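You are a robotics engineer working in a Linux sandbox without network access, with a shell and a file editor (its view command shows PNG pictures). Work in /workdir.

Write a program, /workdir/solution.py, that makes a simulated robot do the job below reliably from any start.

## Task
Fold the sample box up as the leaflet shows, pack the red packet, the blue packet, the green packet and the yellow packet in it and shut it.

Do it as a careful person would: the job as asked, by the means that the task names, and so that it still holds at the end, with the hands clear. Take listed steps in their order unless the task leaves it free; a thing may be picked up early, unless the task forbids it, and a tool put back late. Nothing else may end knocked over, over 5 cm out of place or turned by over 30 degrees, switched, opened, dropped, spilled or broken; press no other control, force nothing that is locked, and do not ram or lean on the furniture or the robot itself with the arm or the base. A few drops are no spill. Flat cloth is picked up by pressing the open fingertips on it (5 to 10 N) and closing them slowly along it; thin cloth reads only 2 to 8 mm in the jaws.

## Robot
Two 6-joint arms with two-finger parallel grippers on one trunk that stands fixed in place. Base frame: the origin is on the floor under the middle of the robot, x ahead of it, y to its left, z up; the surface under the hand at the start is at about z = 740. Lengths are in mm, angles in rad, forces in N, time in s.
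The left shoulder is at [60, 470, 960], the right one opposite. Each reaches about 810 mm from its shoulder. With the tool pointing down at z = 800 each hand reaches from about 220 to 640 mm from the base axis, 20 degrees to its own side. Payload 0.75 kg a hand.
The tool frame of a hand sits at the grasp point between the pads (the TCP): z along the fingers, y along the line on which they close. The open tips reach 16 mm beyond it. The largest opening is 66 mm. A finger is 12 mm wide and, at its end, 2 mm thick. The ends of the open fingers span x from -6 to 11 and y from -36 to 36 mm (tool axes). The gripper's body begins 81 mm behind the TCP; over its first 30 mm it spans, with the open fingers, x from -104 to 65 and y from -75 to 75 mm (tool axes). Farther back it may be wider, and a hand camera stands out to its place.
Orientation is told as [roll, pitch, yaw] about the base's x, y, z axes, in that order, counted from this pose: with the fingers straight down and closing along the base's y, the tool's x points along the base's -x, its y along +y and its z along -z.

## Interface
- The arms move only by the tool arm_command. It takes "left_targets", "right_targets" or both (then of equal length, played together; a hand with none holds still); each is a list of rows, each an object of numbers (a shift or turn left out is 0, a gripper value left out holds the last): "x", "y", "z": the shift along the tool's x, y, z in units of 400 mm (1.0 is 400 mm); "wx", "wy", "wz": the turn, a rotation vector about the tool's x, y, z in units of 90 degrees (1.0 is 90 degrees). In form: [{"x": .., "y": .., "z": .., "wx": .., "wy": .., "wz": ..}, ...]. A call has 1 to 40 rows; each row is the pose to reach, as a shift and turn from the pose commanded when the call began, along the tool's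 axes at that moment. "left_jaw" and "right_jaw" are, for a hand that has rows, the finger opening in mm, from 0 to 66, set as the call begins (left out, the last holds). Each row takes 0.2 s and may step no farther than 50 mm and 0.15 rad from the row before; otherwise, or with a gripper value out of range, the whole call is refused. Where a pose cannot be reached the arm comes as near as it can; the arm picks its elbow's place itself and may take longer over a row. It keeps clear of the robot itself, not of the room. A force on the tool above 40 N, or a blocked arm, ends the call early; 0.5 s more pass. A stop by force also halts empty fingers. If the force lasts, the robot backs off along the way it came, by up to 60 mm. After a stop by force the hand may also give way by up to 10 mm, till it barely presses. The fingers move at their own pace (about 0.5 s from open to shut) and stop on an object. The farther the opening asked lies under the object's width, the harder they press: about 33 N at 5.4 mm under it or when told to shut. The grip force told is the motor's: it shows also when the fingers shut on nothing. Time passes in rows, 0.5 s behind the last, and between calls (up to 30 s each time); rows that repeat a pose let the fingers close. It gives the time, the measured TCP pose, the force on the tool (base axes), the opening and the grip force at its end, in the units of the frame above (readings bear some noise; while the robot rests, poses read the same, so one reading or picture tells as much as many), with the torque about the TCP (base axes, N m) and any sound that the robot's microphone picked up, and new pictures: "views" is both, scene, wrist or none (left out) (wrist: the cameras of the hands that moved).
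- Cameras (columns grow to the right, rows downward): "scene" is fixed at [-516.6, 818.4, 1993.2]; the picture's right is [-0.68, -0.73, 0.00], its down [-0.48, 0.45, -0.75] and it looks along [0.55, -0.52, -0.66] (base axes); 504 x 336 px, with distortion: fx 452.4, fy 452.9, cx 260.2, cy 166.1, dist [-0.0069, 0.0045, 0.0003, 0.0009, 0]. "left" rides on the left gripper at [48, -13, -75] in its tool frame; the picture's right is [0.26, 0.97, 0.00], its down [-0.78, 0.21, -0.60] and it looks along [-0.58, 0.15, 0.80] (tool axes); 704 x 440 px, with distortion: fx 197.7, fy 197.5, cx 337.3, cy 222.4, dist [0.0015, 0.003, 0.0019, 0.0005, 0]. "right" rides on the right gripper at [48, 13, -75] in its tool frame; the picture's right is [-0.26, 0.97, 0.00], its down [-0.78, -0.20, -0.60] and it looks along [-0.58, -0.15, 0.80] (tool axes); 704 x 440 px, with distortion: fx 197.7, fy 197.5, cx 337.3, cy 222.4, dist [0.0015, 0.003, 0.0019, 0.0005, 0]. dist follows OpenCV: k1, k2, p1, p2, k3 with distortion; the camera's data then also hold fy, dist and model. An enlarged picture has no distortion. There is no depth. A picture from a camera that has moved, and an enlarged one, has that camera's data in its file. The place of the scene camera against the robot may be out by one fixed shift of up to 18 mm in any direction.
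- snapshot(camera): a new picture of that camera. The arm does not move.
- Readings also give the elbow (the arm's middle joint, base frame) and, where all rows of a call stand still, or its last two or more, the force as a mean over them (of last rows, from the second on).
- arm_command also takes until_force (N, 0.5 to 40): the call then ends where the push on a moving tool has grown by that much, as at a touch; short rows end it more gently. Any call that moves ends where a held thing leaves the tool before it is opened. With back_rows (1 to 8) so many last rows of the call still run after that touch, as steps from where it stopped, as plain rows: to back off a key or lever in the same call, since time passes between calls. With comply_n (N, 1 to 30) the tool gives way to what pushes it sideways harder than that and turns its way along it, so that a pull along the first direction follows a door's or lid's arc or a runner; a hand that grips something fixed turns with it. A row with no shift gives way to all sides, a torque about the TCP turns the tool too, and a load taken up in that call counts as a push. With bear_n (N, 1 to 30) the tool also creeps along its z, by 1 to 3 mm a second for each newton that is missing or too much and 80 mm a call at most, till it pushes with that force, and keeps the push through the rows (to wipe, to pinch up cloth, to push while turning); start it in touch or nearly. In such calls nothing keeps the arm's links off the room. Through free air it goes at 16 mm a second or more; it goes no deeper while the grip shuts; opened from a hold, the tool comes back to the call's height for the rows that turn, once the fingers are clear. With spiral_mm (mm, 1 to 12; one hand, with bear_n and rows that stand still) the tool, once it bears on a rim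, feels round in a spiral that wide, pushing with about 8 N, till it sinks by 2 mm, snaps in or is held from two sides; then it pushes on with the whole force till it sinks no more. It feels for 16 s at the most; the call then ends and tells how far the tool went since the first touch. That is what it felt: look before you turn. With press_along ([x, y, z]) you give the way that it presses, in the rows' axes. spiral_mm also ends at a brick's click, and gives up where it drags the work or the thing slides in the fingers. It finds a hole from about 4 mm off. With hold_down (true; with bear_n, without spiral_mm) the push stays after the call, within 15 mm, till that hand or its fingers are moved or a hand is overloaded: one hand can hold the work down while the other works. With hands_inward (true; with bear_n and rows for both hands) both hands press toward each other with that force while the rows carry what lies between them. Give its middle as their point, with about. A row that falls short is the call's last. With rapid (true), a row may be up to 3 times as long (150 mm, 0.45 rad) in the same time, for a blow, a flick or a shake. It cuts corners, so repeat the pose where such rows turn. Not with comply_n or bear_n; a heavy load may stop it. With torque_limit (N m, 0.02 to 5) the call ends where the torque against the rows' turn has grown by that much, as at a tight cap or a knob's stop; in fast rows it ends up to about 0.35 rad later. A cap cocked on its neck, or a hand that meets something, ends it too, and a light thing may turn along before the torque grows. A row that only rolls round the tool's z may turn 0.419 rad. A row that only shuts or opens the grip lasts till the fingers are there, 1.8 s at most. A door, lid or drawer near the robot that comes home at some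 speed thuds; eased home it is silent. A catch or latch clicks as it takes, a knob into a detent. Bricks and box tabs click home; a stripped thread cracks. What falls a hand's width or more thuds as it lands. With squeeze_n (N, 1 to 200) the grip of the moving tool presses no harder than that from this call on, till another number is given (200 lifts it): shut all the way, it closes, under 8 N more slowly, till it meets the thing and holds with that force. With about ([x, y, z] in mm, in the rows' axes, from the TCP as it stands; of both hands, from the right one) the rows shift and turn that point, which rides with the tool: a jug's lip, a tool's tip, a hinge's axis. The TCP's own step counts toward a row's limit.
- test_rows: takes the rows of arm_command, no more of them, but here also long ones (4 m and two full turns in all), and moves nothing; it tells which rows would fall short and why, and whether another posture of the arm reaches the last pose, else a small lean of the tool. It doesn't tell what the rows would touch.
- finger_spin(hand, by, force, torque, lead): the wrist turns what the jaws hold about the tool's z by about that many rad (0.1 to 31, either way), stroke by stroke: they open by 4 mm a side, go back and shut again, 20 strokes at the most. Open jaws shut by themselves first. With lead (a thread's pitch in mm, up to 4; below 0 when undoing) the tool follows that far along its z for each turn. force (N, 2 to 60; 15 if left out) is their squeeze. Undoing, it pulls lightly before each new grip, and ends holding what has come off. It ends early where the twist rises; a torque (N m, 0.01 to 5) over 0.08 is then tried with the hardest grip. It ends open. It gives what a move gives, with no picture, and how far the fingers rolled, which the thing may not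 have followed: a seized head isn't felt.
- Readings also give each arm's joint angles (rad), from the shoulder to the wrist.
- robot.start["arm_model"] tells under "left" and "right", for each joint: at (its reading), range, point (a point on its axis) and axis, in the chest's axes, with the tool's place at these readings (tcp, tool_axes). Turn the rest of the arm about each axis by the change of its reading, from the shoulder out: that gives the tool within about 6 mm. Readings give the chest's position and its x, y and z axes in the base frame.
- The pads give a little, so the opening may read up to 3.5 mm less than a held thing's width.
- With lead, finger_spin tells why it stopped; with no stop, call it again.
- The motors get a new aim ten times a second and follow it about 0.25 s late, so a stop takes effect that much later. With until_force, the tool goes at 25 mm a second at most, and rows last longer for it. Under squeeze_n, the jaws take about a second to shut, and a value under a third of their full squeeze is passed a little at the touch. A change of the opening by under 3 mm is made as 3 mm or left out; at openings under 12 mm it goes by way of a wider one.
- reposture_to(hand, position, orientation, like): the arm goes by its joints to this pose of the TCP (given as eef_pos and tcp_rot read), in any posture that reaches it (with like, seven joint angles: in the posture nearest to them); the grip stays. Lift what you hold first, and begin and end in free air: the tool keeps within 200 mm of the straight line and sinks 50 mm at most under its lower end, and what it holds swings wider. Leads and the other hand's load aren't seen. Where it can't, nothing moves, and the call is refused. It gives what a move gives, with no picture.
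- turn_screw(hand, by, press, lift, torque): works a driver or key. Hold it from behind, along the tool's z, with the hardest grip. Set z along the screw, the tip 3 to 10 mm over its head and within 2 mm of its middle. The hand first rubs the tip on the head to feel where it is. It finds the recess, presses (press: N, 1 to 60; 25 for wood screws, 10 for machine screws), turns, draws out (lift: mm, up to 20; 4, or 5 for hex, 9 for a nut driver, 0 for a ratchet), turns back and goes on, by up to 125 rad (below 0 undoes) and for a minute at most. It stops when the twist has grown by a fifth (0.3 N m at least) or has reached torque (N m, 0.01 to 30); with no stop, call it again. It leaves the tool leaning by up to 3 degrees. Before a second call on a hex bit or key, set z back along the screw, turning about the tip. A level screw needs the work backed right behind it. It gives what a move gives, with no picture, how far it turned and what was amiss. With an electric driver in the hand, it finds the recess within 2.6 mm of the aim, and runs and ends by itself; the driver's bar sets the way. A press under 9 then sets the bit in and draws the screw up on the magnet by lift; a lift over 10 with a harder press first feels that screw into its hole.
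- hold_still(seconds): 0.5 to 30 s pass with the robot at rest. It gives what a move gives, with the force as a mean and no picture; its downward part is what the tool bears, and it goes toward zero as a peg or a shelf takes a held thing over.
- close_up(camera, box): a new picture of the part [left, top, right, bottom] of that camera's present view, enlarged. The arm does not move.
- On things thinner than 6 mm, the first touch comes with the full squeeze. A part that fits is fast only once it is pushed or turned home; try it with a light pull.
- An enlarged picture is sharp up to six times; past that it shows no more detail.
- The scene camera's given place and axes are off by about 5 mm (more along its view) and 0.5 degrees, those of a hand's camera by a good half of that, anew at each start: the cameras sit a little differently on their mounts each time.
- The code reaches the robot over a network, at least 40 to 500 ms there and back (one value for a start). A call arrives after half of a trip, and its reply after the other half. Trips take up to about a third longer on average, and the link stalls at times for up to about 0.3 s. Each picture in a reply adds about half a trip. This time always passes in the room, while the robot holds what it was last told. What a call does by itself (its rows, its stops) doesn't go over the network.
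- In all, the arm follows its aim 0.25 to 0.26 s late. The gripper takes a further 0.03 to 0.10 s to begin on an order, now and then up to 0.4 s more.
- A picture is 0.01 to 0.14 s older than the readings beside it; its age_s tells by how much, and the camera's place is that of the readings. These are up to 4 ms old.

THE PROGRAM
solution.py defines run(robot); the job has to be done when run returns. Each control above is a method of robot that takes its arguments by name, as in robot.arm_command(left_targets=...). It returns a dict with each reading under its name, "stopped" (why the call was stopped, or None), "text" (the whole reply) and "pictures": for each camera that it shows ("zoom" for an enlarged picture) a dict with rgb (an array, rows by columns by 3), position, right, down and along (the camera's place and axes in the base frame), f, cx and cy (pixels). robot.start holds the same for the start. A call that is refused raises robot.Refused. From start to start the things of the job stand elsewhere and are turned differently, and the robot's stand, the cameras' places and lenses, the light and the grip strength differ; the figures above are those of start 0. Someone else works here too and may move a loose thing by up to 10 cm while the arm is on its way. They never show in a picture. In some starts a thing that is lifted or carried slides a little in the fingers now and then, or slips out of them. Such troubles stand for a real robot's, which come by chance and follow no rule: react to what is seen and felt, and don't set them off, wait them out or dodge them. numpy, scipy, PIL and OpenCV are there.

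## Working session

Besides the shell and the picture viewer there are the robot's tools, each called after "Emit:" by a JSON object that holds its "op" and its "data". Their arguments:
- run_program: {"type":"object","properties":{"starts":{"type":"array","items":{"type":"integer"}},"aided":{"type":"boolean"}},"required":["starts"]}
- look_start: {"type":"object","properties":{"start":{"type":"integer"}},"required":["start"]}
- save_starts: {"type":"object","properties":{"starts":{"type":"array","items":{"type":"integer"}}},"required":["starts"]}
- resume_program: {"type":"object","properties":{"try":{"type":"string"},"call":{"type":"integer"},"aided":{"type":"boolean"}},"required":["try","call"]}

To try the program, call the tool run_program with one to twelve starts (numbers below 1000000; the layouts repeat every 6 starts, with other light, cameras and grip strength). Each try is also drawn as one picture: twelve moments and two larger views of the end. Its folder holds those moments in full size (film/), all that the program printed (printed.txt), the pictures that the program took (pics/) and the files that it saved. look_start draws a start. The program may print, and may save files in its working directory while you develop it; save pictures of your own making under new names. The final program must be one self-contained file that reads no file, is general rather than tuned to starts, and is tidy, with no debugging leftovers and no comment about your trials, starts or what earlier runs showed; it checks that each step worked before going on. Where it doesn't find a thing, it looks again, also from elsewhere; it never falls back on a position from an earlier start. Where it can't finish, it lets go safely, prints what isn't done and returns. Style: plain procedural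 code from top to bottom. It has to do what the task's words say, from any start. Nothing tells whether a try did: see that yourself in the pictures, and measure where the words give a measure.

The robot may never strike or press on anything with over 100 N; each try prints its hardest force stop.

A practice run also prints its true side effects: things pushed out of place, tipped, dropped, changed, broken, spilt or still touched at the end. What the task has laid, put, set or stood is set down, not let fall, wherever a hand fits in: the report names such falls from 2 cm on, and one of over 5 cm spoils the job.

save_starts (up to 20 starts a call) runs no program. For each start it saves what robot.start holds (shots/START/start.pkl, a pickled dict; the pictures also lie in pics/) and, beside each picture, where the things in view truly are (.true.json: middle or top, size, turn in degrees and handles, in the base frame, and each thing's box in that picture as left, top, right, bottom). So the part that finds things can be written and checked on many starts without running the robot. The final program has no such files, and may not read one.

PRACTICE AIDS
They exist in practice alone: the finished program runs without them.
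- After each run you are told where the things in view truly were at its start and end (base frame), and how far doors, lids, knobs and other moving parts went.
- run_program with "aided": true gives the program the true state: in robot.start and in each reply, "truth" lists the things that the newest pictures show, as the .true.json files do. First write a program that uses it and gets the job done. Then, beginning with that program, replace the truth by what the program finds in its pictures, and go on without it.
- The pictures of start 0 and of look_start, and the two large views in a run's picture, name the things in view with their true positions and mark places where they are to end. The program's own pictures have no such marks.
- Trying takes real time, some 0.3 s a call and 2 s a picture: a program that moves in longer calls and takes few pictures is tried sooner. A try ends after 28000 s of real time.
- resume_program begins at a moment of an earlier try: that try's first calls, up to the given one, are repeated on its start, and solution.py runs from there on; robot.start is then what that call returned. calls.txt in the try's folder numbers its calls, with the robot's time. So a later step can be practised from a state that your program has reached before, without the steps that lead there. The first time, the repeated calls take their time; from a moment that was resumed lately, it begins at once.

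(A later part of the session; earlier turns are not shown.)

```bash
cd /workdir && cat dev/s1.py
```

```text
"""Folds the sample box, packs the four packets in it and shuts it.

Lengths are in mm. A pose is a 4x4 matrix; a hand's pose is that of the point between its fingertips.
The box frame sits in the middle of the floor panel, with y towards the lid and x across.
"""
import itertools

import cv2
import numpy as np
from scipy.spatial.transform import Rotation

rad, inv, norm = np.radians, np.linalg.inv, np.linalg.norm
HANDS = ("left", "right")
COLOURS = ("red", "blue", "green", "yellow")
TABLE = 740.0
DOWN = np.array([0, 0, -1.0])

link = {"clicks": 0}                # the robot, its last reply and the clicks that it has heard
arms = {h: {} for h in HANDS}       # calibration and present command of each arm
box = {"place": None, "angle": {}}  # x, y and yaw of the box; the angle of each crease in degrees
packets = {}                        # pose of each packet, and how well it matched its picture


# ---------------------------------------------------------------- geometry

def rx(a):
    c, s = np.cos(a), np.sin(a)
    return np.array([[1, 0, 0], [0, c, -s], [0, s, c]])


def ry(a):
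    c, s = np.cos(a), np.sin(a)
    return np.array([[c, 0, s], [0, 1, 0], [-s, 0, c]])


def rz(a):
    c, s = np.cos(a), np.sin(a)
    return np.array([[c, -s, 0], [s, c, 0], [0, 0, 1]])


def pose(axes, position=(0, 0, 0)):
    m = np.eye(4)
    m[:3, :3], m[:3, 3] = axes, position
    return m


def shift(x=0, y=0, z=0):
    return pose(np.eye(3), (x, y, z))


def moved(m, points):
    return np.asarray(points, float) @ m[:3, :3].T + m[:3, 3]


def twist(v, about=np.zeros(3)):
    """The motion that turns by the rotation vector v[3:] about a point and shifts by v[:3]."""
    r = Rotation.from_rotvec(v[3:6]).as_matrix()
    return pose(r, v[:3] + about - r @ about)


def turn(axis, degrees, about):
    return twist(np.r_[0, 0, 0, axis * rad(degrees)], about)


def diff(a, b):
    return np.r_[a[:3, 3] - b[:3, 3], Rotation.from_matrix(a[:3, :3] @ b[:3, :3].T).as_rotvec()]


def blend(a, b, part):
    return twist(diff(b, a) * part, a[:3, 3]) @ a


def tool(position, pointing, closing):
    """The pose of fingers that point one way and close as nearly as may be along another."""
    z = np.array(pointing, float) / norm(pointing)
    y = np.array(closing, float) - z * np.dot(closing, z)
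    y /= norm(y)
    return pose(np.column_stack([np.cross(y, z), y, z]), position)


def between(a, b, degrees):
    return a * np.cos(rad(degrees)) + b * np.sin(rad(degrees))


# ---------------------------------------------------------------- the arms

SHOULDER = {"left": np.array([60, 470, 960.0]), "right": np.array([60, -470, 960.0])}
MIRROR = {"left": -1, "right": 1}
UPPER_ARM, FOREARM, WRIST_TO_TCP, TCP_TO_TIP = np.array([59.6, 0, 300.0]), 300.0, 199.75, 16.0
LOWEST = np.array([-3.054, -1.815, 0.035, -3.054, -1.8326, -3.054])
HIGHEST = np.array([3.054, 1.2217, 3.107, 3.054, 2.199, 3.054])
STIFFNESS = np.array([55, 280, 240, 80, 120, 30.0])  # N m per rad
TIP_X = 3.3  # the middle of a fingertip lies this far along the tool's x
UPRIGHT = np.diag([-1.0, 1, -1])
BENCH = np.array([430, 0, TABLE])  # the middle of what both hands can reach
# Expected size of the errors in six joint readings, the camera's mount and the arm's mount.
CALIBRATION_SPREAD = np.r_[.025, .012, .012, .06, .04, .06, 2.5, 2.5, 2.5, .004, .004, .004,
                           15, 15, 4, .006, .006, .04]


def linkage(h, q):
    """The TCP pose, the joint axes and a point on each axis."""
    s = MIRROR[h]
    r1 = rz(s * q[0])
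    r2 = r1 @ ry(q[1])
    r3 = r2 @ ry(q[2])
    r4 = r3 @ rz(s * q[3])
    r5 = r4 @ ry(q[4])
    elbow = SHOULDER[h] + r2 @ UPPER_ARM
    wrist = elbow + r3[:, 2] * FOREARM
    axes = np.array([s * r1[:, 2], r1[:, 1], r2[:, 1], s * r3[:, 2], r4[:, 1], s * r5[:, 2]])
    points = np.array([SHOULDER[h], SHOULDER[h], elbow, wrist, wrist, wrist])
    return pose(r5 @ rz(s * q[5]), wrist + r5[:, 2] * WRIST_TO_TCP), axes, points


def forward(h, q):
    return linkage(h, q)[0]


def jacobian(h, q):
    tcp, axes, points = linkage(h, q)
    return np.vstack([np.cross(axes, tcp[:3, 3] - points).T, axes.T])


def inverse(h, tcp):
    """The joint angles for a TCP pose, with the elbow up and the wrist bent down; None when out of reach."""
    s, upper = MIRROR[h], norm(UPPER_ARM)
    x, y, z = tcp[:3, 3] - WRIST_TO_TCP * tcp[:3, 2] - SHOULDER[h]
    c = (x * x + y * y + z * z - upper ** 2 - FOREARM ** 2) / (2 * upper * FOREARM)
    if c > 1:
        return None
    waist, bend, crank = np.arctan2(y, x), np.arccos(c), np.arctan2(UPPER_ARM[0], UPPER_ARM[2])
    lift = np.arctan2(np.hypot(x, y), z) - np.arctan2(FOREARM * np.sin(bend), upper + FOREARM * c)
    w = (rz(waist) @ ry(lift + bend)).T @ tcp[:3, :3]
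    return np.array([s * waist, lift - crank, bend + crank, s * np.arctan2(w[1, 2], w[0, 2]),
                     np.arccos(np.clip(w[2, 2], -1, 1)), s * np.arctan2(w[2, 1], -w[2, 0])])


def gravity(h, q):
    """The torque of the arm's own weight at each joint."""
    tcp, axes, points = linkage(h, q)
    masses = ((0.6 * points[2] + 0.4 * points[1], 0.8, 2), (0.5 * (points[2] + points[3]), 0.75, 3),
              (points[3] + tcp[:3, 2] * 90, 0.8, 6))
    return sum((np.cross(centre - points, DOWN * 9.81e-3 * kg) * axes).sum(1) * (np.arange(6) < carriers)
               for centre, kg, carriers in masses)


def call(name, **arguments):
    reply = getattr(link["robot"], name)(**arguments)
    if "left_eef_pos" in reply:
        link["reply"] = reply
        link["clicks"] += sum(line.count("click") for line in reply["text"].split("\n") if line.startswith("heard"))
    return reply


def width(h):
    return link["reply"][h + "_width"]


def reading(h):
    reply = link["reply"]
    return pose(Rotation.from_euler("xyz", reply[h + "_tcp_rot"]).as_matrix() @ UPRIGHT, reply[h + "_eef_pos"])


def joints(h):
    """The joint readings, refined by the finer reading of the TCP."""
    q = np.array(link["reply"][h + "_joint angles"])[[0, 1, 3, 4, 5, 6]]
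    weight = np.repeat([1 / 0.1, 1 / 0.0004], 3)
    j = jacobian(h, q) * weight[:, None]
    return q + np.linalg.solve(j.T @ j + np.eye(6) / 0.0007 ** 2, j.T @ (diff(reading(h), forward(h, q)) * weight))


def true_tcp(h, q, errors):
    return twist(errors[12:], BENCH) @ forward(h, q + errors[:6])


def camera_pose(h, q, errors):
    return true_tcp(h, q, errors) @ arms[h]["mount"] @ twist(errors[6:12])


def tip_at(h, q):
    return true_tcp(h, q, arms[h]["errors"]) @ shift(z=TCP_TO_TIP)


def tip(h):
    return tip_at(h, joints(h))


def aim(h):
    return tip_at(h, arms[h]["q"])


def joints_for(h, target):
    """The joint readings at which the fingertips truly stand at the target."""
    arm = arms[h]
    q = inverse(h, arm["unmount"] @ target @ shift(z=-TCP_TO_TIP))
    return None if q is None else q - arm["errors"][:6]


def start_arms():
    for h, arm in arms.items():
        q = joints(h)
        # lag: friction band and sag of each joint, and the offset of the robot's own command frame
        lag = np.r_[3.5, 13, 8, 2, 2, 4.5, 0, 2.8, 3, 14, 5, 0, np.zeros(6)] / 1000
        spread = np.r_[1, 2, 2, 1, 1, 1.5, .01, .5, 1, 5, 5, .01, 3000, 3000, 4000, 4, 4, 4] / 1000
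        arm.update(q=q, errors=np.zeros(18), unmount=np.eye(4), sightings=[], way=np.zeros(6),
                   push=np.zeros(3), lag=lag, lag_cov=np.diag(spread ** 2),
                   mount=inv(reading(h)) @ picture_pose(link["reply"]["pictures"][h]),
                   sent=pose(UPRIGHT, forward(h, q - lag[6:12] * gravity(h, q))[:3, 3]))


def command(h):
    """The pose to command so that the soft joints reach their aim and exert the wanted push."""
    arm = arms[h]
    q, lag = arm["q"], arm["lag"]
    tcp, axes, points = linkage(h, q)
    torque = np.cross(axes, moved(tcp, (0, 0, TCP_TO_TIP)) - points) @ arm["push"] / 1000
    lead = lag[:6] * arm["way"] - lag[6:12] * gravity(h, q) + torque / STIFFNESS
    return inv(twist(lag[12:], BENCH)) @ forward(h, q + lead)


def learn_lag(h):
    """Kalman update of the lag model from where a free move came to rest."""
    arm, q = arms[h], joints(h)
    use = np.abs(arm["way"]) > 0.99
    if q[2] < 0.5 or abs(q[4]) < 0.25 or not use.any():
        return
    lever = np.eye(6)
    lever[:3, 3:] = np.cross(np.eye(3), forward(h, q)[:3, 3] - BENCH).T
    model = np.hstack([np.diag(arm["way"]), -np.diag(gravity(h, q)), -np.linalg.solve(jacobian(h, q), lever)])[use]
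    miss = (arm["q"] - q)[use]
    noise = np.diag((np.array([2, 3, 5, 4, 4, 4])[use] / 1000) ** 2)
    cov = arm["lag_cov"]
    if miss @ np.linalg.solve(model @ cov @ model.T + noise, miss) > 25:
        cov[12:, 12:] += np.diag([15, 15, 15, .02, .02, .02]) ** 2
    gain = cov @ model.T @ inv(model @ cov @ model.T + noise)
    arm["lag"] = arm["lag"] + gain @ miss
    arm["lag_cov"] = cov - gain @ model @ cov


def row(origin, target):
    step = diff(inv(origin) @ target, np.eye(4)) / np.repeat([400, np.pi / 2], 3)
    return dict(zip(("x", "y", "z", "wx", "wy", "wz"), step.tolist()))


def resume_after_stop(moving, stopped):
    """A stop or a row that fell short makes the measured pose the commanded one."""
    for h in HANDS if stopped else moving:
        arm, q = arms[h], joints(h)
        if h in moving:
            arm["q"] = q
        if stopped and arm["push"][2] > -6:
            sag = arm["lag"][6:12] * gravity(h, q)
            q = q - np.sign(sag) * np.maximum(np.abs(sag) - arm["lag"][:6], 0)
        arm["sent"] = inv(twist(arm["lag"][12:], BENCH)) @ forward(h, q)
        arm["lag_cov"][12:, 12:] += np.diag([6, 6, 6, .01, .01, .01]) ** 2
    holders = {h: [command(h)] * 2 for h in HANDS if h not in moving}
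    if stopped and holders:
        send(holders)


def send(commands, **options):
    """Plays a list of commanded poses for each hand; returns why the move ended early, if it did."""
    rows = {h: [arms[h]["sent"]] for h in commands}
    for step in zip(*commands.values()):
        ends = {h: (rows[h][-1], target) for h, target in zip(commands, step)}
        parts = 1 + max(int(max(norm(d[:3]) / 46, norm(d[3:]) / 0.14)) for d in (diff(*e) for e in ends.values()))
        for h in commands:
            rows[h] += [blend(*ends[h], (i + 1) / parts) for i in range(parts)]
    for first in range(1, len(rows[next(iter(rows))]), 40):
        batch = {h: rows[h][first:first + 40] for h in rows}
        targets = {h + "_targets": [row(arms[h]["sent"], p) for p in batch[h]] for h in batch}
        reply = call("arm_command", **targets, **options)
        for h in batch:
            arms[h]["sent"] = batch[h][-1]
        if reply["stopped"] or "short" in reply["text"]:
            log("STOP", reply["stopped"], [t for t in reply["text"].split("\n") if "short" in t])  #dev
            resume_after_stop(commands, reply["stopped"])
            return reply["stopped"] or "the arm fell short"
    return None


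def go_together(paths, pushes=None, step=28, rate=0.1, rest=0, free=False, **options):
    """Moves the hands through equally long lists of poses, each with the given pushes."""
    pushes = pushes or {}
    commands = {h: [] for h in paths}
    for i in range(len(next(iter(paths.values())))):
        origin = {h: (aim(h), arms[h]["push"]) for h in paths}
        gaps = [diff(paths[h][i], origin[h][0]) for h in paths]
        parts = max(1, *[int(np.ceil(max(norm(d[:3]) / step, norm(d[3:]) / rate) - 1e-6)) for d in gaps])
        for h, part in itertools.product(paths, np.arange(1, parts + 1) / parts):
            arm, (start, push) = arms[h], origin[h]
            q = joints_for(h, blend(start, paths[h][i], part))
            if q is None or (q < LOWEST).any() or (q > HIGHEST).any():
                for g in paths:
                    arms[g]["q"] = joints(g)
                raise RuntimeError(f"the {h} hand cannot reach there")
            change = q - arm["q"]
            arm["way"] = np.clip(arm["way"] + change / 0.002, -1, 1)
            arm["q"] = q
            if h in pushes:
                arm["push"] = push + (pushes[h][i] - push) * part
            commands[h].append(command(h))
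    early = send({h: c + c[-1:] * rest for h, c in commands.items()}, **options)
    if early and "held thing" in early:  # a flap that leaves the fingers does not end the move
        h = next(iter(paths))
        here = np.argmin([norm(diff(p, aim(h)) * np.repeat([1, 100], 3)) for p in paths[h]])
        on = min(here + 1, len(paths[h]) - 1)
        go_together({g: p[on:] for g, p in paths.items()}, {g: p[on:] for g, p in pushes.items()}, step, rate, rest)
    elif early:
        raise RuntimeError(early)
    elif free:
        for h in paths:
            learn_lag(h)


def go(h, path, push=None, jaw=None, **options):
    """Moves one hand to a pose or through a list of poses."""
    path = path if isinstance(path, list) else [path]
    if jaw is not None:
        options[h + "_jaw"] = float(np.clip(jaw, 0, 66))
    go_together({h: path}, None if push is None else {h: np.broadcast_to(push, (len(path), 3))}, **options)


def set_jaw(h, opening, **options):
    send({h: [arms[h]["sent"]]}, **{h + "_jaw": float(np.clip(opening, 0, 66))}, **options)


def press(h, force):
    """Pushes with a force where the hand stands, by commanding it beyond what it touches."""
    arm = arms[h]
    torque = jacobian(h, arm["q"])[:3].T @ force / 1000
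    arm["push"], arm["way"] = force, np.where(np.abs(torque) > 0.3, np.sign(torque), arm["way"])
    send({h: [command(h)] * 2})


def wait(seconds):
    call("hold_still", seconds=seconds)


def travel(h, target, jaw=None):
    """Goes up, across by the joints above everything on the table, and down to the target."""
    height = max(TABLE + 110, obstacles()[:, 2].max(initial=0) + 45)

    def above(p):
        for part in np.linspace(1, 0, 6):
            raised = shift(z=part * max(0, height - p[2, 3])) @ p
            q = joints_for(h, raised)
            if q is not None and q[4] > 0.1 and q[2] > 0.4:
                break
        if q is None:
            raise RuntimeError(f"the {h} hand cannot reach there")
        return raised, q

    (start, a), (_, b) = above(aim(h)), above(target)
    across = [tip_at(h, q) for q in np.linspace(a, b, int(np.abs(b - a).max() / 0.07) + 2)[1:]]
    go(h, [start] + across + [target], push=np.zeros(3), jaw=jaw, step=36, rate=0.12, free=True)


def lift_off(h, height=60):
    go(h, aim(h), push=np.zeros(3))
    go(h, shift(z=height) @ aim(h), free=True)
```

```bash
cd /workdir && cat dev/s2.py
```

```text
# ---------------------------------------------------------------- the box

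HALF = 1.5  # half the thickness of the card


def mirrored(outline):
    return [(-x, y) for x, y in outline[::-1]]


def symmetric(half):
    return half + mirrored(half)


# name: (parent, point on the crease, direction of the crease, outline), all on the flat blank
PANELS = {
    "floor": (None, (0, 0), (1, 0), symmetric([(101.5, -81.5), (101.5, 81.5)])),
    "front": ("floor", (0, -81.5), (-1, 0), symmetric([(103, -131.5), (103, -81.5)])),
    "top": ("front", (0, -131.5), (-1, 0), symmetric([(99, -138), (99, -131.5)])),
    "inner": ("top", (0, -138), (-1, 0), symmetric([(96, -187.5), (98.7, -138)])),
    "back": ("floor", (0, 81.5), (1, 0), symmetric([(101.5, 81.5), (101.5, 132)])),
    "lid": ("back", (0, 132), (1, 0), symmetric([(97, 132), (97, 284.5)])),
    "tuck": ("lid", (0, 284.5), (1, 0), symmetric([(91.7, 284.5), (80.3, 326)])),
}
for sign, end, flip in ((-1, "near", mirrored), (1, "far", list)):
    PANELS[f"{end} side"] = ("floor", (sign * 101.5, 0), (0, -sign),
                             flip([(101.5, -79), (151.7, -79), (151.7, 79), (101.5, 79)]))
    PANELS[f"{end} front ear"] = (f"{end} side", (0, -78.5), (-1, 0), flip(
        [(104.7, -139), (139.5, -139), (149.5, -119.3), (149.5, -78.5), (104.7, -78.5)]))
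    PANELS[f"{end} back ear"] = (f"{end} side", (0, 78.5), (1, 0), flip(
        [(104.7, 78.5), (149.5, 78.5), (149.5, 115.8), (139.3, 135.5), (104.7, 135.5)]))
    PANELS[f"{end} wing"] = ("lid", (sign * 97, 0), (0, -sign), flip(
        [(97, 138), (105.7, 139.7), (113.3, 144.7), (122, 154.4), (131.2, 168.3), (139, 184.2), (139, 261.3),
         (97, 277.8)]))
    PANELS[f"{end} tab"] = ("inner", (0, -187.5), (-1, 0), flip(
        [(40, -190.7), (72, -190.7), (72, -187.5), (40, -187.5)]))
NAMES = list(PANELS)
CREASES = [n for n in NAMES[1:] if "tab" not in n]


def with_children(name):
    return [name] + [c for n in NAMES if PANELS[n][0] == name for c in with_children(n)]


def rim(name, spacing):
    """Points along the outline of a panel, with the direction of the outline at each."""
    corners = np.array(PANELS[name][3], float)
    points = []
    for a, b in zip(corners, np.roll(corners, -1, 0)):
        count = max(1, int(norm(b - a) / spacing))
        points += [np.r_[a + (b - a) * (i + 0.5) / count, (b - a) / norm(b - a)] for i in range(count)]
    return np.array(points)


def on_panel(name, points):
    corners = np.array(PANELS[name][3], float)
    edges = np.roll(corners, -1, 0) - corners
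    return (((points[:, None] - corners) * edges[:, ::-1] * (1, -1)).sum(-1) < 0).all(1)


def box_frame(place=None):
    x, y, yaw = box["place"] if place is None else place
    return pose(rz(yaw), (x, y, TABLE + HALF))


def in_box(x, y, z=HALF):
    return moved(box_frame(), (x, y, z))


def panel_frames(angles=None, place=None):
    """For each panel, the motion from the flat blank to the table, with some crease angles replaced."""
    angle = {**box["angle"], **(angles or {})}
    frames = {"floor": box_frame(place)}
    for name in NAMES[1:]:
        parent, point, (ax, ay), _ = PANELS[name]
        a, point = rad(angle.get(name, 0)), np.r_[point, 0]
        r = rx(ax * a) if ax else ry(ay * a)
        frames[name] = frames[parent] @ pose(r, point - r @ point)
    return frames


def crease(name, along=0, frames=None):
    """A point on a crease, its direction, and the outward and inward directions of the parent panel."""
    parent, point, direction, _ = PANELS[name]
    frame = (frames or panel_frames())[parent]
    axis, up = frame[:3, :2] @ direction, frame[:3, 2]
    return moved(frame, np.r_[point + along * np.abs(direction), 0]), axis, np.cross(up, axis), up


RIM = np.vstack([np.column_stack([rim(n, 4), np.full(len(rim(n, 4)), i)]) for i, n in enumerate(NAMES)])
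SLABS = {n: np.array([(x, y, z) for x, y in PANELS[n][3] for z in (-HALF, HALF)]) for n in NAMES}
CARRIES = np.array([[n in with_children(c) for c in CREASES] for n in NAMES])
PACKET = np.array([76, 47, 26.0])
PACKET_CORNERS = np.array(list(itertools.product((-0.5, 0.5), (-0.5, 0.5), (0, 1)))) * PACKET


def obstacles(but=()):
    """Points on everything that stands up from the table."""
    frames = panel_frames()
    points = np.vstack([moved(frames[n], np.vstack([np.c_[rim(n, 25)[:, :2], np.zeros(len(rim(n, 25)))], SLABS[n]]))
                        for n in NAMES if n not in but] + [moved(p["pose"], PACKET_CORNERS) for p in packets.values()])
    return points[points[:, 2] > TABLE + 8]


# ---------------------------------------------------------------- seeing

def picture_pose(picture):
    axes = np.column_stack([picture["right"], picture["down"], picture["along"]])
    return pose(Rotation.from_matrix(axes).as_matrix(), picture["position"])


def make_view(picture, camera):
    """A picture with its camera pose and its colours, balanced on the teal cloth of the table."""
    rgb = cv2.GaussianBlur(picture["rgb"].astype(np.float32), (0, 0), 0.8) + 4
    red, green, blue = np.moveaxis(rgb, 2, 0)
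    warm, sandy, lit = np.log(red / green), np.log(green / blue), rgb.max(2) > 28
    cloth = (warm < -0.18) & (np.abs(sandy) < 0.25) & lit
    if cloth.mean() > 0.03:
        warm, sandy = warm - np.median(warm[cloth]) - 0.32, sandy - np.median(sandy[cloth]) + 0.05
    card = (warm > 0.12) & (sandy > 0.21) & lit
    cloth = (warm < -0.08) & (np.abs(sandy - 0.05) < 0.24) & lit
    # The rim of the table has the colour of card, so only what lies within the bounds of the cloth counts.
    bounds = np.zeros(lit.shape, np.uint8)
    broad = cv2.morphologyEx(cloth.astype(np.uint8), cv2.MORPH_OPEN, np.ones((4, 4)))
    if broad.any():
        cv2.fillConvexPoly(bounds, cv2.convexHull(cv2.findNonZero(broad)), 1)
    masks = {"red": (warm > 0.8) & (sandy < 0.22), "blue": (warm < -0.12) & (sandy < -0.24),
             "green": (warm < -0.3) & (sandy > 0.25), "yellow": (warm < 0.45) & (sandy > 0.95)}
    return {"picture": picture, "camera": camera, "contrast": red - green,
            "tone": (card.astype(np.float32) - cloth) * bounds, **{c: mask & lit for c, mask in masks.items()}}


def take_view(name):
    picture = call("snapshot", camera=name)["pictures"][name]
    camera = camera_pose(name, joints(name), arms[name]["errors"]) if name in HANDS else picture_pose(picture)
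    return make_view(picture, camera)


def project(view, points):
    """Pixels of points, and the points in the camera's frame."""
    p, camera = view["picture"], view["camera"]
    local = (points - camera[:3, 3]) @ camera[:3, :3]
    x, y = (np.clip(local[..., i] / np.maximum(local[..., 2], 1), -20, 20) for i in (0, 1))
    k1, k2, p1, p2, k3 = p.get("dist", np.zeros(5))
    r = np.minimum(x * x + y * y, 6)
    gain = 1 + r * (k1 + r * (k2 + r * k3))
    x, y = x * gain + 2 * p1 * x * y + p2 * (r + 2 * x * x), y * gain + p1 * (r + 2 * y * y) + 2 * p2 * x * y
    return np.stack([p["cx"] + p["f"] * x, p["cy"] + p.get("fy", p["f"]) * y], -1), local


def sample(image, pixels, smooth=False):
    """Values of an image at pixels; zero outside it."""
    if smooth:
        return cv2.remap(image, pixels.astype(np.float32), None, cv2.INTER_LINEAR, borderMode=cv2.BORDER_REPLICATE)
    u, v = np.moveaxis(np.rint(pixels).astype(int), -1, 0)
    rows, columns = image.shape
    return image[v % rows, u % columns] * ((u >= 0) & (u < columns) & (v >= 0) & (v < rows))


def render(view, frames, names=NAMES, mask=None):
    """The mask of the pixels that the panels cover."""
    mask = np.zeros(view["tone"].shape, np.uint8) if mask is None else mask.copy()
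    for name in names:
        corners = SLABS[name]
        halves = (corners + np.roll(corners, 2, 0)) / 2
        pixels, local = project(view, moved(frames[name], np.vstack([corners, halves])))
        if (local[:, 2] > 5).sum() > 3:
            cv2.fillConvexPoly(mask, cv2.convexHull(np.int32(pixels[local[:, 2] > 5] * 16)), 1, shift=4)
    return mask


def silhouette(view, frames):
    """Points on the outline of the box as a camera sees it: panel, position, pixel and outward direction."""
    panel = RIM[:, 4].astype(int)
    m = np.array([frames[n] for n in NAMES])[panel]
    middle = np.einsum("nij,nj->ni", m[:, :3, :2], RIM[:, :2]) + m[:, :3, 3]
    along, face = np.einsum("nij,nj->ni", m[:, :3, :2], RIM[:, 2:4]), m[:, :3, 2]
    pixel = project(view, middle)[0]
    out = (project(view, middle + along)[0] - pixel)[:, ::-1] * (1, -1)
    out /= norm(out, axis=1, keepdims=True) + 1e-9

    def outwards(direction):
        return np.sign(((project(view, middle + direction)[0] - pixel) * out).sum(1))[:, None]

    out *= outwards(np.cross(along, face))
    points = middle + face * HALF * outwards(face)
    pixel, local = project(view, points)
    keep = (local[:, 2] > 25) & (pixel > 4).all(1) & (pixel < np.array(view["tone"].shape[::-1]) - 5).all(1)
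    keep &= sample(render(view, frames), pixel + 2.2 * out) == 0
    return panel[keep], points[keep], pixel[keep], out[keep]


def match_edges(view, frames, reach):
    """For each outline point, the nearest place within reach where card gives way to cloth."""
    panel, points, pixel, out = silhouette(view, frames)
    if not len(panel):
        return panel, points, pixel, out
    offsets = np.arange(-reach - 3, reach + 4.0)
    lines = pixel[:, None] + offsets[:, None] * out[:, None]
    profile, tone = sample(view["contrast"], lines, smooth=True), sample(view["tone"], lines)
    slope = profile[:, :-2] - profile[:, 2:]
    before, here, after = slope[:, 1:-3], slope[:, 2:-2], slope[:, 3:-1]
    edge = (here >= before) & (here > after) & (here > 0.4 * (profile[:, :-6] - profile[:, 6:]))
    edge &= (tone[:, :-6] > 0) & (tone[:, 6:] < 0)
    at = np.arange(len(panel)), np.where(edge, np.abs(offsets[3:-3]), np.inf).argmin(1)
    fraction = 0.5 * (before - after)[at] / np.minimum((before - 2 * here + after)[at], -1e-6)
    found, seen = edge.any(1), pixel + (offsets[3:-3][at[1]] + fraction)[:, None] * out
    return panel[found], points[found], seen[found], out[found]


def fit(views, reaches, place_spread, angle_spread, camera_spread):
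    """Adjusts the box and the cameras until the outline meets the edges in the pictures.

    The spreads tell how far each may be off. Returns the information matrix and the misses in pixels.
    """
    shared = 3 + len(CREASES)
    spread = np.r_[place_spread, place_spread, place_spread / 150, rad([angle_spread.get(n, 0) for n in CREASES]),
                   np.tile(np.repeat(camera_spread, 3), len(views))] + 1e-6
    change, prior = np.zeros(len(spread)), np.diag(spread ** -2.0)
    for reach in reaches:
        frames = panel_frames()
        pivots, axes = np.array([crease(n, 0, frames)[:2] for n in CREASES]).transpose(1, 0, 2)
        slopes, misses = [], []
        for i, view in enumerate(views):
            panel, points, seen, out = match_edges(view, frames, reach)
            pixel, local = project(view, points)
            camera, depth = view["camera"], local[:, 2:]
            pull = np.c_[out, -(out * local[:, :2]).sum(1, keepdims=True) / depth] @ camera[:3, :3].T
            pull *= view["picture"]["f"] / depth
            j = np.zeros((len(points), len(spread)))
            j[:, :2], j[:, 2] = pull[:, :2], np.cross(points - frames["floor"][:3, 3], pull)[:, 2]
            j[:, 3:shared] = (np.cross(axes, points[:, None] - pivots) * pull[:, None]).sum(-1) * CARRIES[panel]
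            j[:, shared + 6 * i:shared + 6 * i + 6] = -np.c_[pull, np.cross(points - camera[:3, 3], pull)]
            slopes.append(j)
            misses.append(((pixel - seen) * out).sum(1))
        j, miss, step = np.vstack(slopes), np.concatenate(misses), np.zeros(len(spread))
        for narrowing in (3, 4.5, 6, 7.5):
            scale = max(reach / narrowing, 0.5)
            weight = 1 / (1 + ((miss + j @ step) / scale) ** 2) ** 2 / scale ** 2
            information = j.T @ (j * weight[:, None]) + prior
            step = -np.linalg.solve(information, j.T @ (weight * miss) + prior @ change)
        change += step
        box["place"] = box["place"] + step[:3]
        for name, d in zip(CREASES, np.degrees(step[3:shared])):
            box["angle"][name] = box["angle"].get(name, 0) + d
        for view, d in zip(views, step[shared:].reshape(-1, 6)):
            view["camera"] = twist(d, view["camera"][:3, 3]) @ view["camera"]
    return information, np.abs(miss + j @ step)


def mismatch(views):
    """The share of the visible outline that has cloth inside it or card outside it."""
    good = bad = 0
    for view in views:
        frames = panel_frames()
        _, points, pixel, out = silhouette(view, frames)
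        margin = (2 + 3 * view["picture"]["f"] / project(view, points)[1][:, 2:]) * out
        inside, outside = sample(view["tone"], pixel - margin), sample(view["tone"], pixel + margin)
        clear = sample(cv2.dilate(render(view, frames), np.ones((3, 3))), pixel + margin) == 0
        good += (clear & (inside > 0) & (outside < 0)).sum()
        bad += (clear & (inside == outside) & (inside != 0)).sum()
    return (bad + 1) / (good + bad + 1)


def search_place(views, reach, step, yaw_reach, yaw_step, loose=()):
    """Tries a grid of places for the one that has card inside the panels and cloth around them."""
    frames, swung = panel_frames(), [c for n in loose for c in with_children(n)]
    rims = {n: rim(n, 22) for n in CREASES + ["floor"] if n not in swung and n != "top"}
    inside, outside = (np.vstack([moved(frames[n], np.c_[r[:, :2] + d * r[:, :1:-1] * (-1, 1), 0 * r[:, 0]])
                                  for n, r in rims.items()]) for d in (4, -6))
    probes = []
    for view in views:
        covered = sum(render(view, panel_frames({n: a for n in loose})) for a in (0, 45, 90))
        clear = outside[sample(covered, project(view, outside)[0]) == 0]
        probes.append((view, np.vstack([inside, clear]), np.r_[np.ones(len(inside)), -np.ones(len(clear))]))
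    offsets = np.array([(x, y, 0.0) for x, y in itertools.product(range(-reach, reach + 1, step), repeat=2)])
    best = (-np.inf, None)
    for degrees in range(-yaw_reach, yaw_reach + 1, yaw_step):
        spin = turn(-DOWN, degrees, frames["floor"][:3, 3])
        score = sum(sample(view["tone"], project(view, moved(spin, points) + offsets[:, None])[0]) @ wanted
                    for view, points, wanted in probes) - norm(offsets, axis=1) / 40 - abs(degrees) / 60
        if score.max() > best[0]:
            best = (score.max(), offsets[score.argmax()] + (0, 0, rad(degrees)))
    box["place"] = box["place"] + best[1]


def search_angles(views, names):
    """Tries all angles of some creases for those whose outline covers card and spares cloth."""
    swung, now = {c for n in names for c in with_children(n)}, np.array([box["angle"].get(n, 0) for n in names])
    # The other panels are drawn a little too large, as their blurred fringe would pass for more card.
    still = [cv2.dilate(render(v, panel_frames(), set(NAMES) - swung), np.ones((5, 5))) for v in views]

    def score(angles):
        frames = panel_frames(dict(zip(names, angles)))
        covered = sum(v["tone"][render(v, frames, swung, mask) > 0].sum() for v, mask in zip(views, still))
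        return covered - np.abs(angles - now).sum() / 2

    best = now
    for grid in ((range(0, 121, 12), 0), (range(-12, 13, 3), 1)):
        best = max([best] + [grid[1] * best + a for a in itertools.product(grid[0], repeat=len(names))], key=score)
    box["angle"].update(zip(names, best))


def refit(views, loose=()):
    """Finds the box anew, where the named creases may have turned by any amount."""
    search_place(views, 24, 4, 6, 2, loose)
    search_angles(views, loose)
    fit(views, (8, 5), 6, {n: 5 for n in loose}, (0.1, 0.0003))
    search_angles(views, loose)
    fit(views, (5, 4, 3, 2), 3, {n: 4 if n in loose else 0.4 for n in CREASES}, (0.15, 0.0004))


def camera_at(h, position, target):
    """The pose that puts a hand's camera at a position, with the target in the part not hidden by the fingers."""
    sight = target - position
    p = tool(position, sight, np.cross(sight, DOWN))
    return p @ pose(ry(rad(7)) @ rz(rad(-15 * MIRROR[h]))) @ shift(-48, -13 * MIRROR[h], 91)


def post(h):
    """The pose from which a hand looks along the box, out of the other hand's way."""
    stand, target = ((0, 395), (0, 190)) if h == "left" else ((0, -255), (0, -50))
    away = np.maximum(in_box(*stand)[:2] - SHOULDER[h][:2], (240, -np.inf))
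    position = SHOULDER[h][:2] + away * min(1, 490 / norm(away))
    return camera_at(h, np.r_[position, TABLE + 375], in_box(*target))


def park(h):
    if norm(diff(aim(h), post(h)) * np.repeat([1, 300], 3)) > 40:
        travel(h, post(h), jaw=6)


def park_all(hands=HANDS):
    for h in sorted(hands, key=lambda h: aim(h)[2, 3]):
        park(h)


def look(*loose, hands=HANDS):
    """Takes the hands to their posts and finds the box, where the named creases may have turned."""
    park_all(hands)
    views = [take_view(h) for h in hands]
    keep(views, loose)  #dev
    refit(views, loose)
    if mismatch(views) > 0.15:  # it may have been moved: search wider, and with the scene camera as well
        log("  search wide", mismatch(views))  #dev
        search_place(views + [take_view("scene")], 144, 12, 42, 6, loose)
        refit(views, loose)
    compare("look", mismatch(views))  #dev
    if mismatch(views) > 0.55:
        raise RuntimeError("the box cannot be made out")
    return views


def calibrate_view(h):
    """Sights the flat blank and solves for the errors of the arm from all its sightings so far."""
    arm, view = arms[h], take_view(h)
    keep([view], ("cal", h, joints(h)))  #dev
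    information, miss = fit([view], (30, 30, 20, 12, 8, 5, 3, 2)[2 * (len(arm["sightings"]) > 2):], 0, {}, (12, 0.07))
    if (miss < 1).sum() < 60 or (miss < 1).mean() < 0.8:
        log("cal BAD", h, len(miss), (miss < 1).sum())  #dev
        return
    cov = 9 * inv(information)[-6:, -6:] + np.diag(np.repeat([0.2, 0.001], 3)) ** 2
    arm["sightings"].append((joints(h), view["camera"], np.linalg.cholesky(inv(cov)).T))

    def misses(x):
        return np.concatenate([weight @ diff(camera_pose(h, q, x * CALIBRATION_SPREAD), camera)
                               for q, camera, weight in arm["sightings"]])

    x = arm["errors"] / CALIBRATION_SPREAD
    for tolerance in (1e9, 1e9, 30, 30):
        r = misses(x)
        j = np.column_stack([(misses(x + e * 1e-3) - r) / 1e-3 for e in np.eye(18)])
        weight = np.repeat(1 / (1 + (r.reshape(-1, 6) ** 2).sum(1) / tolerance), 6)
        x = x - np.linalg.solve(j.T @ (j * weight[:, None]) + np.eye(18), j.T @ (weight * r) + x)
    arm["errors"] = x * CALIBRATION_SPREAD
    arm["unmount"] = inv(twist(arm["errors"][12:], BENCH))
    arm["chi"] = (misses(x).reshape(-1, 6) ** 2).sum(1)  #dev


def outward(h, point):
    away = (point - SHOULDER[h]) * (1, 1, 0)
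    return away / norm(away)


def calibrate():
    """Learns where the fingertips and cameras truly are, with the flat blank as the ruler."""
    spots = (((-70, 60, 150), 5, 0, 0), ((-110, 120, 90), 25, 0.3, -60), ((-20, 90, 110), 15, -0.3, 50),
             ((20, 0, 130), 40, 0, -30), ((-100, -20, 100), 10, 0.25, -85), ((-60, 50, 70), 35, -0.25, 25))
    for h in HANDS:
        s, arms[h]["sightings"] = -MIRROR[h], []
        park(h)
        calibrate_view(h)
        for (x, y, z), lean, sideways, roll in spots:
            point = moved(box_frame(), (x, s * y - 40 * (s < 0), z))
            away, closing = outward(h, point), rz(box["place"][2] + rad(s * roll))[:, 1]
            for more in range(0, 60, 5):
                target = tool(point, between(DOWN, away, lean + more) + s * sideways * np.cross(away, DOWN), closing)
                q = joints_for(h, target)
                if q is not None and q[2] > 0.65:
                    travel(h, target)
                    calibrate_view(h)
                    break
        park(h)
        calibrate_view(h)
        log("cal", h, arms[h]["chi"], arms[h]["errors"][:6] * 1000, arms[h]["errors"][6:9], arms[h]["errors"][12:15])  #dev
        if len(arms[h]["sightings"]) < 4:
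            raise RuntimeError("the blank could not be seen well enough")
    # The blank was first placed by the scene camera; what both arms agree on is that camera's error.
    common = twist(-np.mean([arms[h]["errors"][12:] for h in HANDS], 0) * (1, 1, 0, 0, 0, 1), BENCH)
    for arm in arms.values():
        mount = common @ twist(arm["errors"][12:], BENCH)
        arm["errors"][12:], arm["unmount"] = diff(mount @ shift(*BENCH), shift(*BENCH)), inv(mount)
    frame = common @ box_frame()
    box["place"] = np.r_[frame[:2, 3], np.arctan2(frame[1, 0], frame[0, 0])]


def find_blank():
    """Finds the flat blank anywhere on the table, and calibrates the arms on it."""
    box["place"] = np.r_[BENCH[:2], 0]  # only the middle of the search
    views = [take_view(h) for h in HANDS]
    for h, y in (("right", -400), ("left", 400)):
        travel(h, tool((300, y, 1000), DOWN, (0, 1, 0)), jaw=66)
    scene = take_view("scene")
    search_place([scene] + views, 340, 20, 70, 7)
    search_place([scene], 36, 6, 9, 3)
    fit([scene], (6, 4, 3, 2), 10, {}, (0, 0))
    compare("blank", mismatch([scene]))  #dev
    calibrate()
    look()


def packet_faces(band):
    """The coloured faces of a packet, each with its outward direction: the band on top and the walls of the tray."""
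    x, y, z = PACKET * (0.5, 0.5, 1)
    faces = [([(-x, -band, z), (x, -band, z), (x, band, z), (-x, band, z)], (0, 0, 1))]
    for s in (-1, 1):
        faces += [([(s * x, -y, 0), (s * x, y, 0), (s * x, y, z), (s * x, -y, z)], (s, 0, 0)),
                  ([(-x, s * y, 0), (x, s * y, 0), (x, s * y, 19), (-x, s * y, 19)], (0, s, 0))]
    return [np.array(part, float) for part in zip(*faces)]


def match_packet(view, patch, middle):
    """The pose of a packet near a point that covers a patch of pixels best, and the overlap, from 0 to 1."""
    left, top, columns, rows = cv2.boundingRect(patch) + np.array([-40, -40, 80, 80])
    patch = np.pad(patch, 40)[top + 40:top + 40 + rows, left + 40:left + 40 + columns]

    def place(x):
        return pose(rz(x[2] / 40), (x[0], x[1], TABLE + 1))

    def overlap(x):
        eye, drawn = moved(inv(place(x)), view["camera"][:3, 3]), np.zeros_like(patch)
        shown = corners[((eye - corners[:, 0]) * normals).sum(1) > 0]
        for pixels in project(view, moved(place(x), shown))[0] - (left, top):
            cv2.fillConvexPoly(drawn, np.int32(pixels * 16), 1, shift=4)
        return (drawn & patch).sum() / (drawn | patch).sum()

    fits = []
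    for corners, normals in (packet_faces(12), packet_faces(23)):  # right way up, or upside down
        x = max((np.r_[middle[:2], 40 * rad(a)] for a in range(0, 180, 15)), key=overlap)
        for step in (8, 8, 8, 4, 4, 4, 2, 2, 2, 1, 1, 1, 0.5, 0.5):
            for axis in np.eye(3):
                x = max((x, x + step * axis, x - step * axis), key=overlap)
        fits.append({"pose": place(x), "match": overlap(x)})
    return max(fits, key=lambda f: f["match"])


def find_packet(colour, view):
    """The packet that fits a patch of a colour on the table best, or None."""
    picture, camera = view["picture"], view["camera"]
    count, labels = cv2.connectedComponents(cv2.dilate(view[colour].astype(np.uint8), np.ones((7, 7))))
    fits = []
    for label in range(1, count):
        patch = ((labels == label) & view[colour]).astype(np.uint8)
        centre = np.argwhere(patch).mean(0)[::-1]
        ray = camera[:3, :3] @ np.r_[(centre - (picture["cx"], picture["cy"])) / picture["f"], 1]
        depth = (TABLE + 22 - camera[2, 3]) / ray[2]
        middle, scale = camera[:3, 3] + depth * ray, depth / picture["f"]
        if depth > 0 and patch.sum() * scale ** 2 > 250 and norm((middle - BENCH)[:2] * (1.4, 1)) < 600:
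            lettering = np.ones((int(3 / scale) * 2 + 1,) * 2)
            fits.append(match_packet(view, cv2.morphologyEx(patch, cv2.MORPH_CLOSE, lettering), middle))
    return max(fits, key=lambda f: f["match"], default=None)
```

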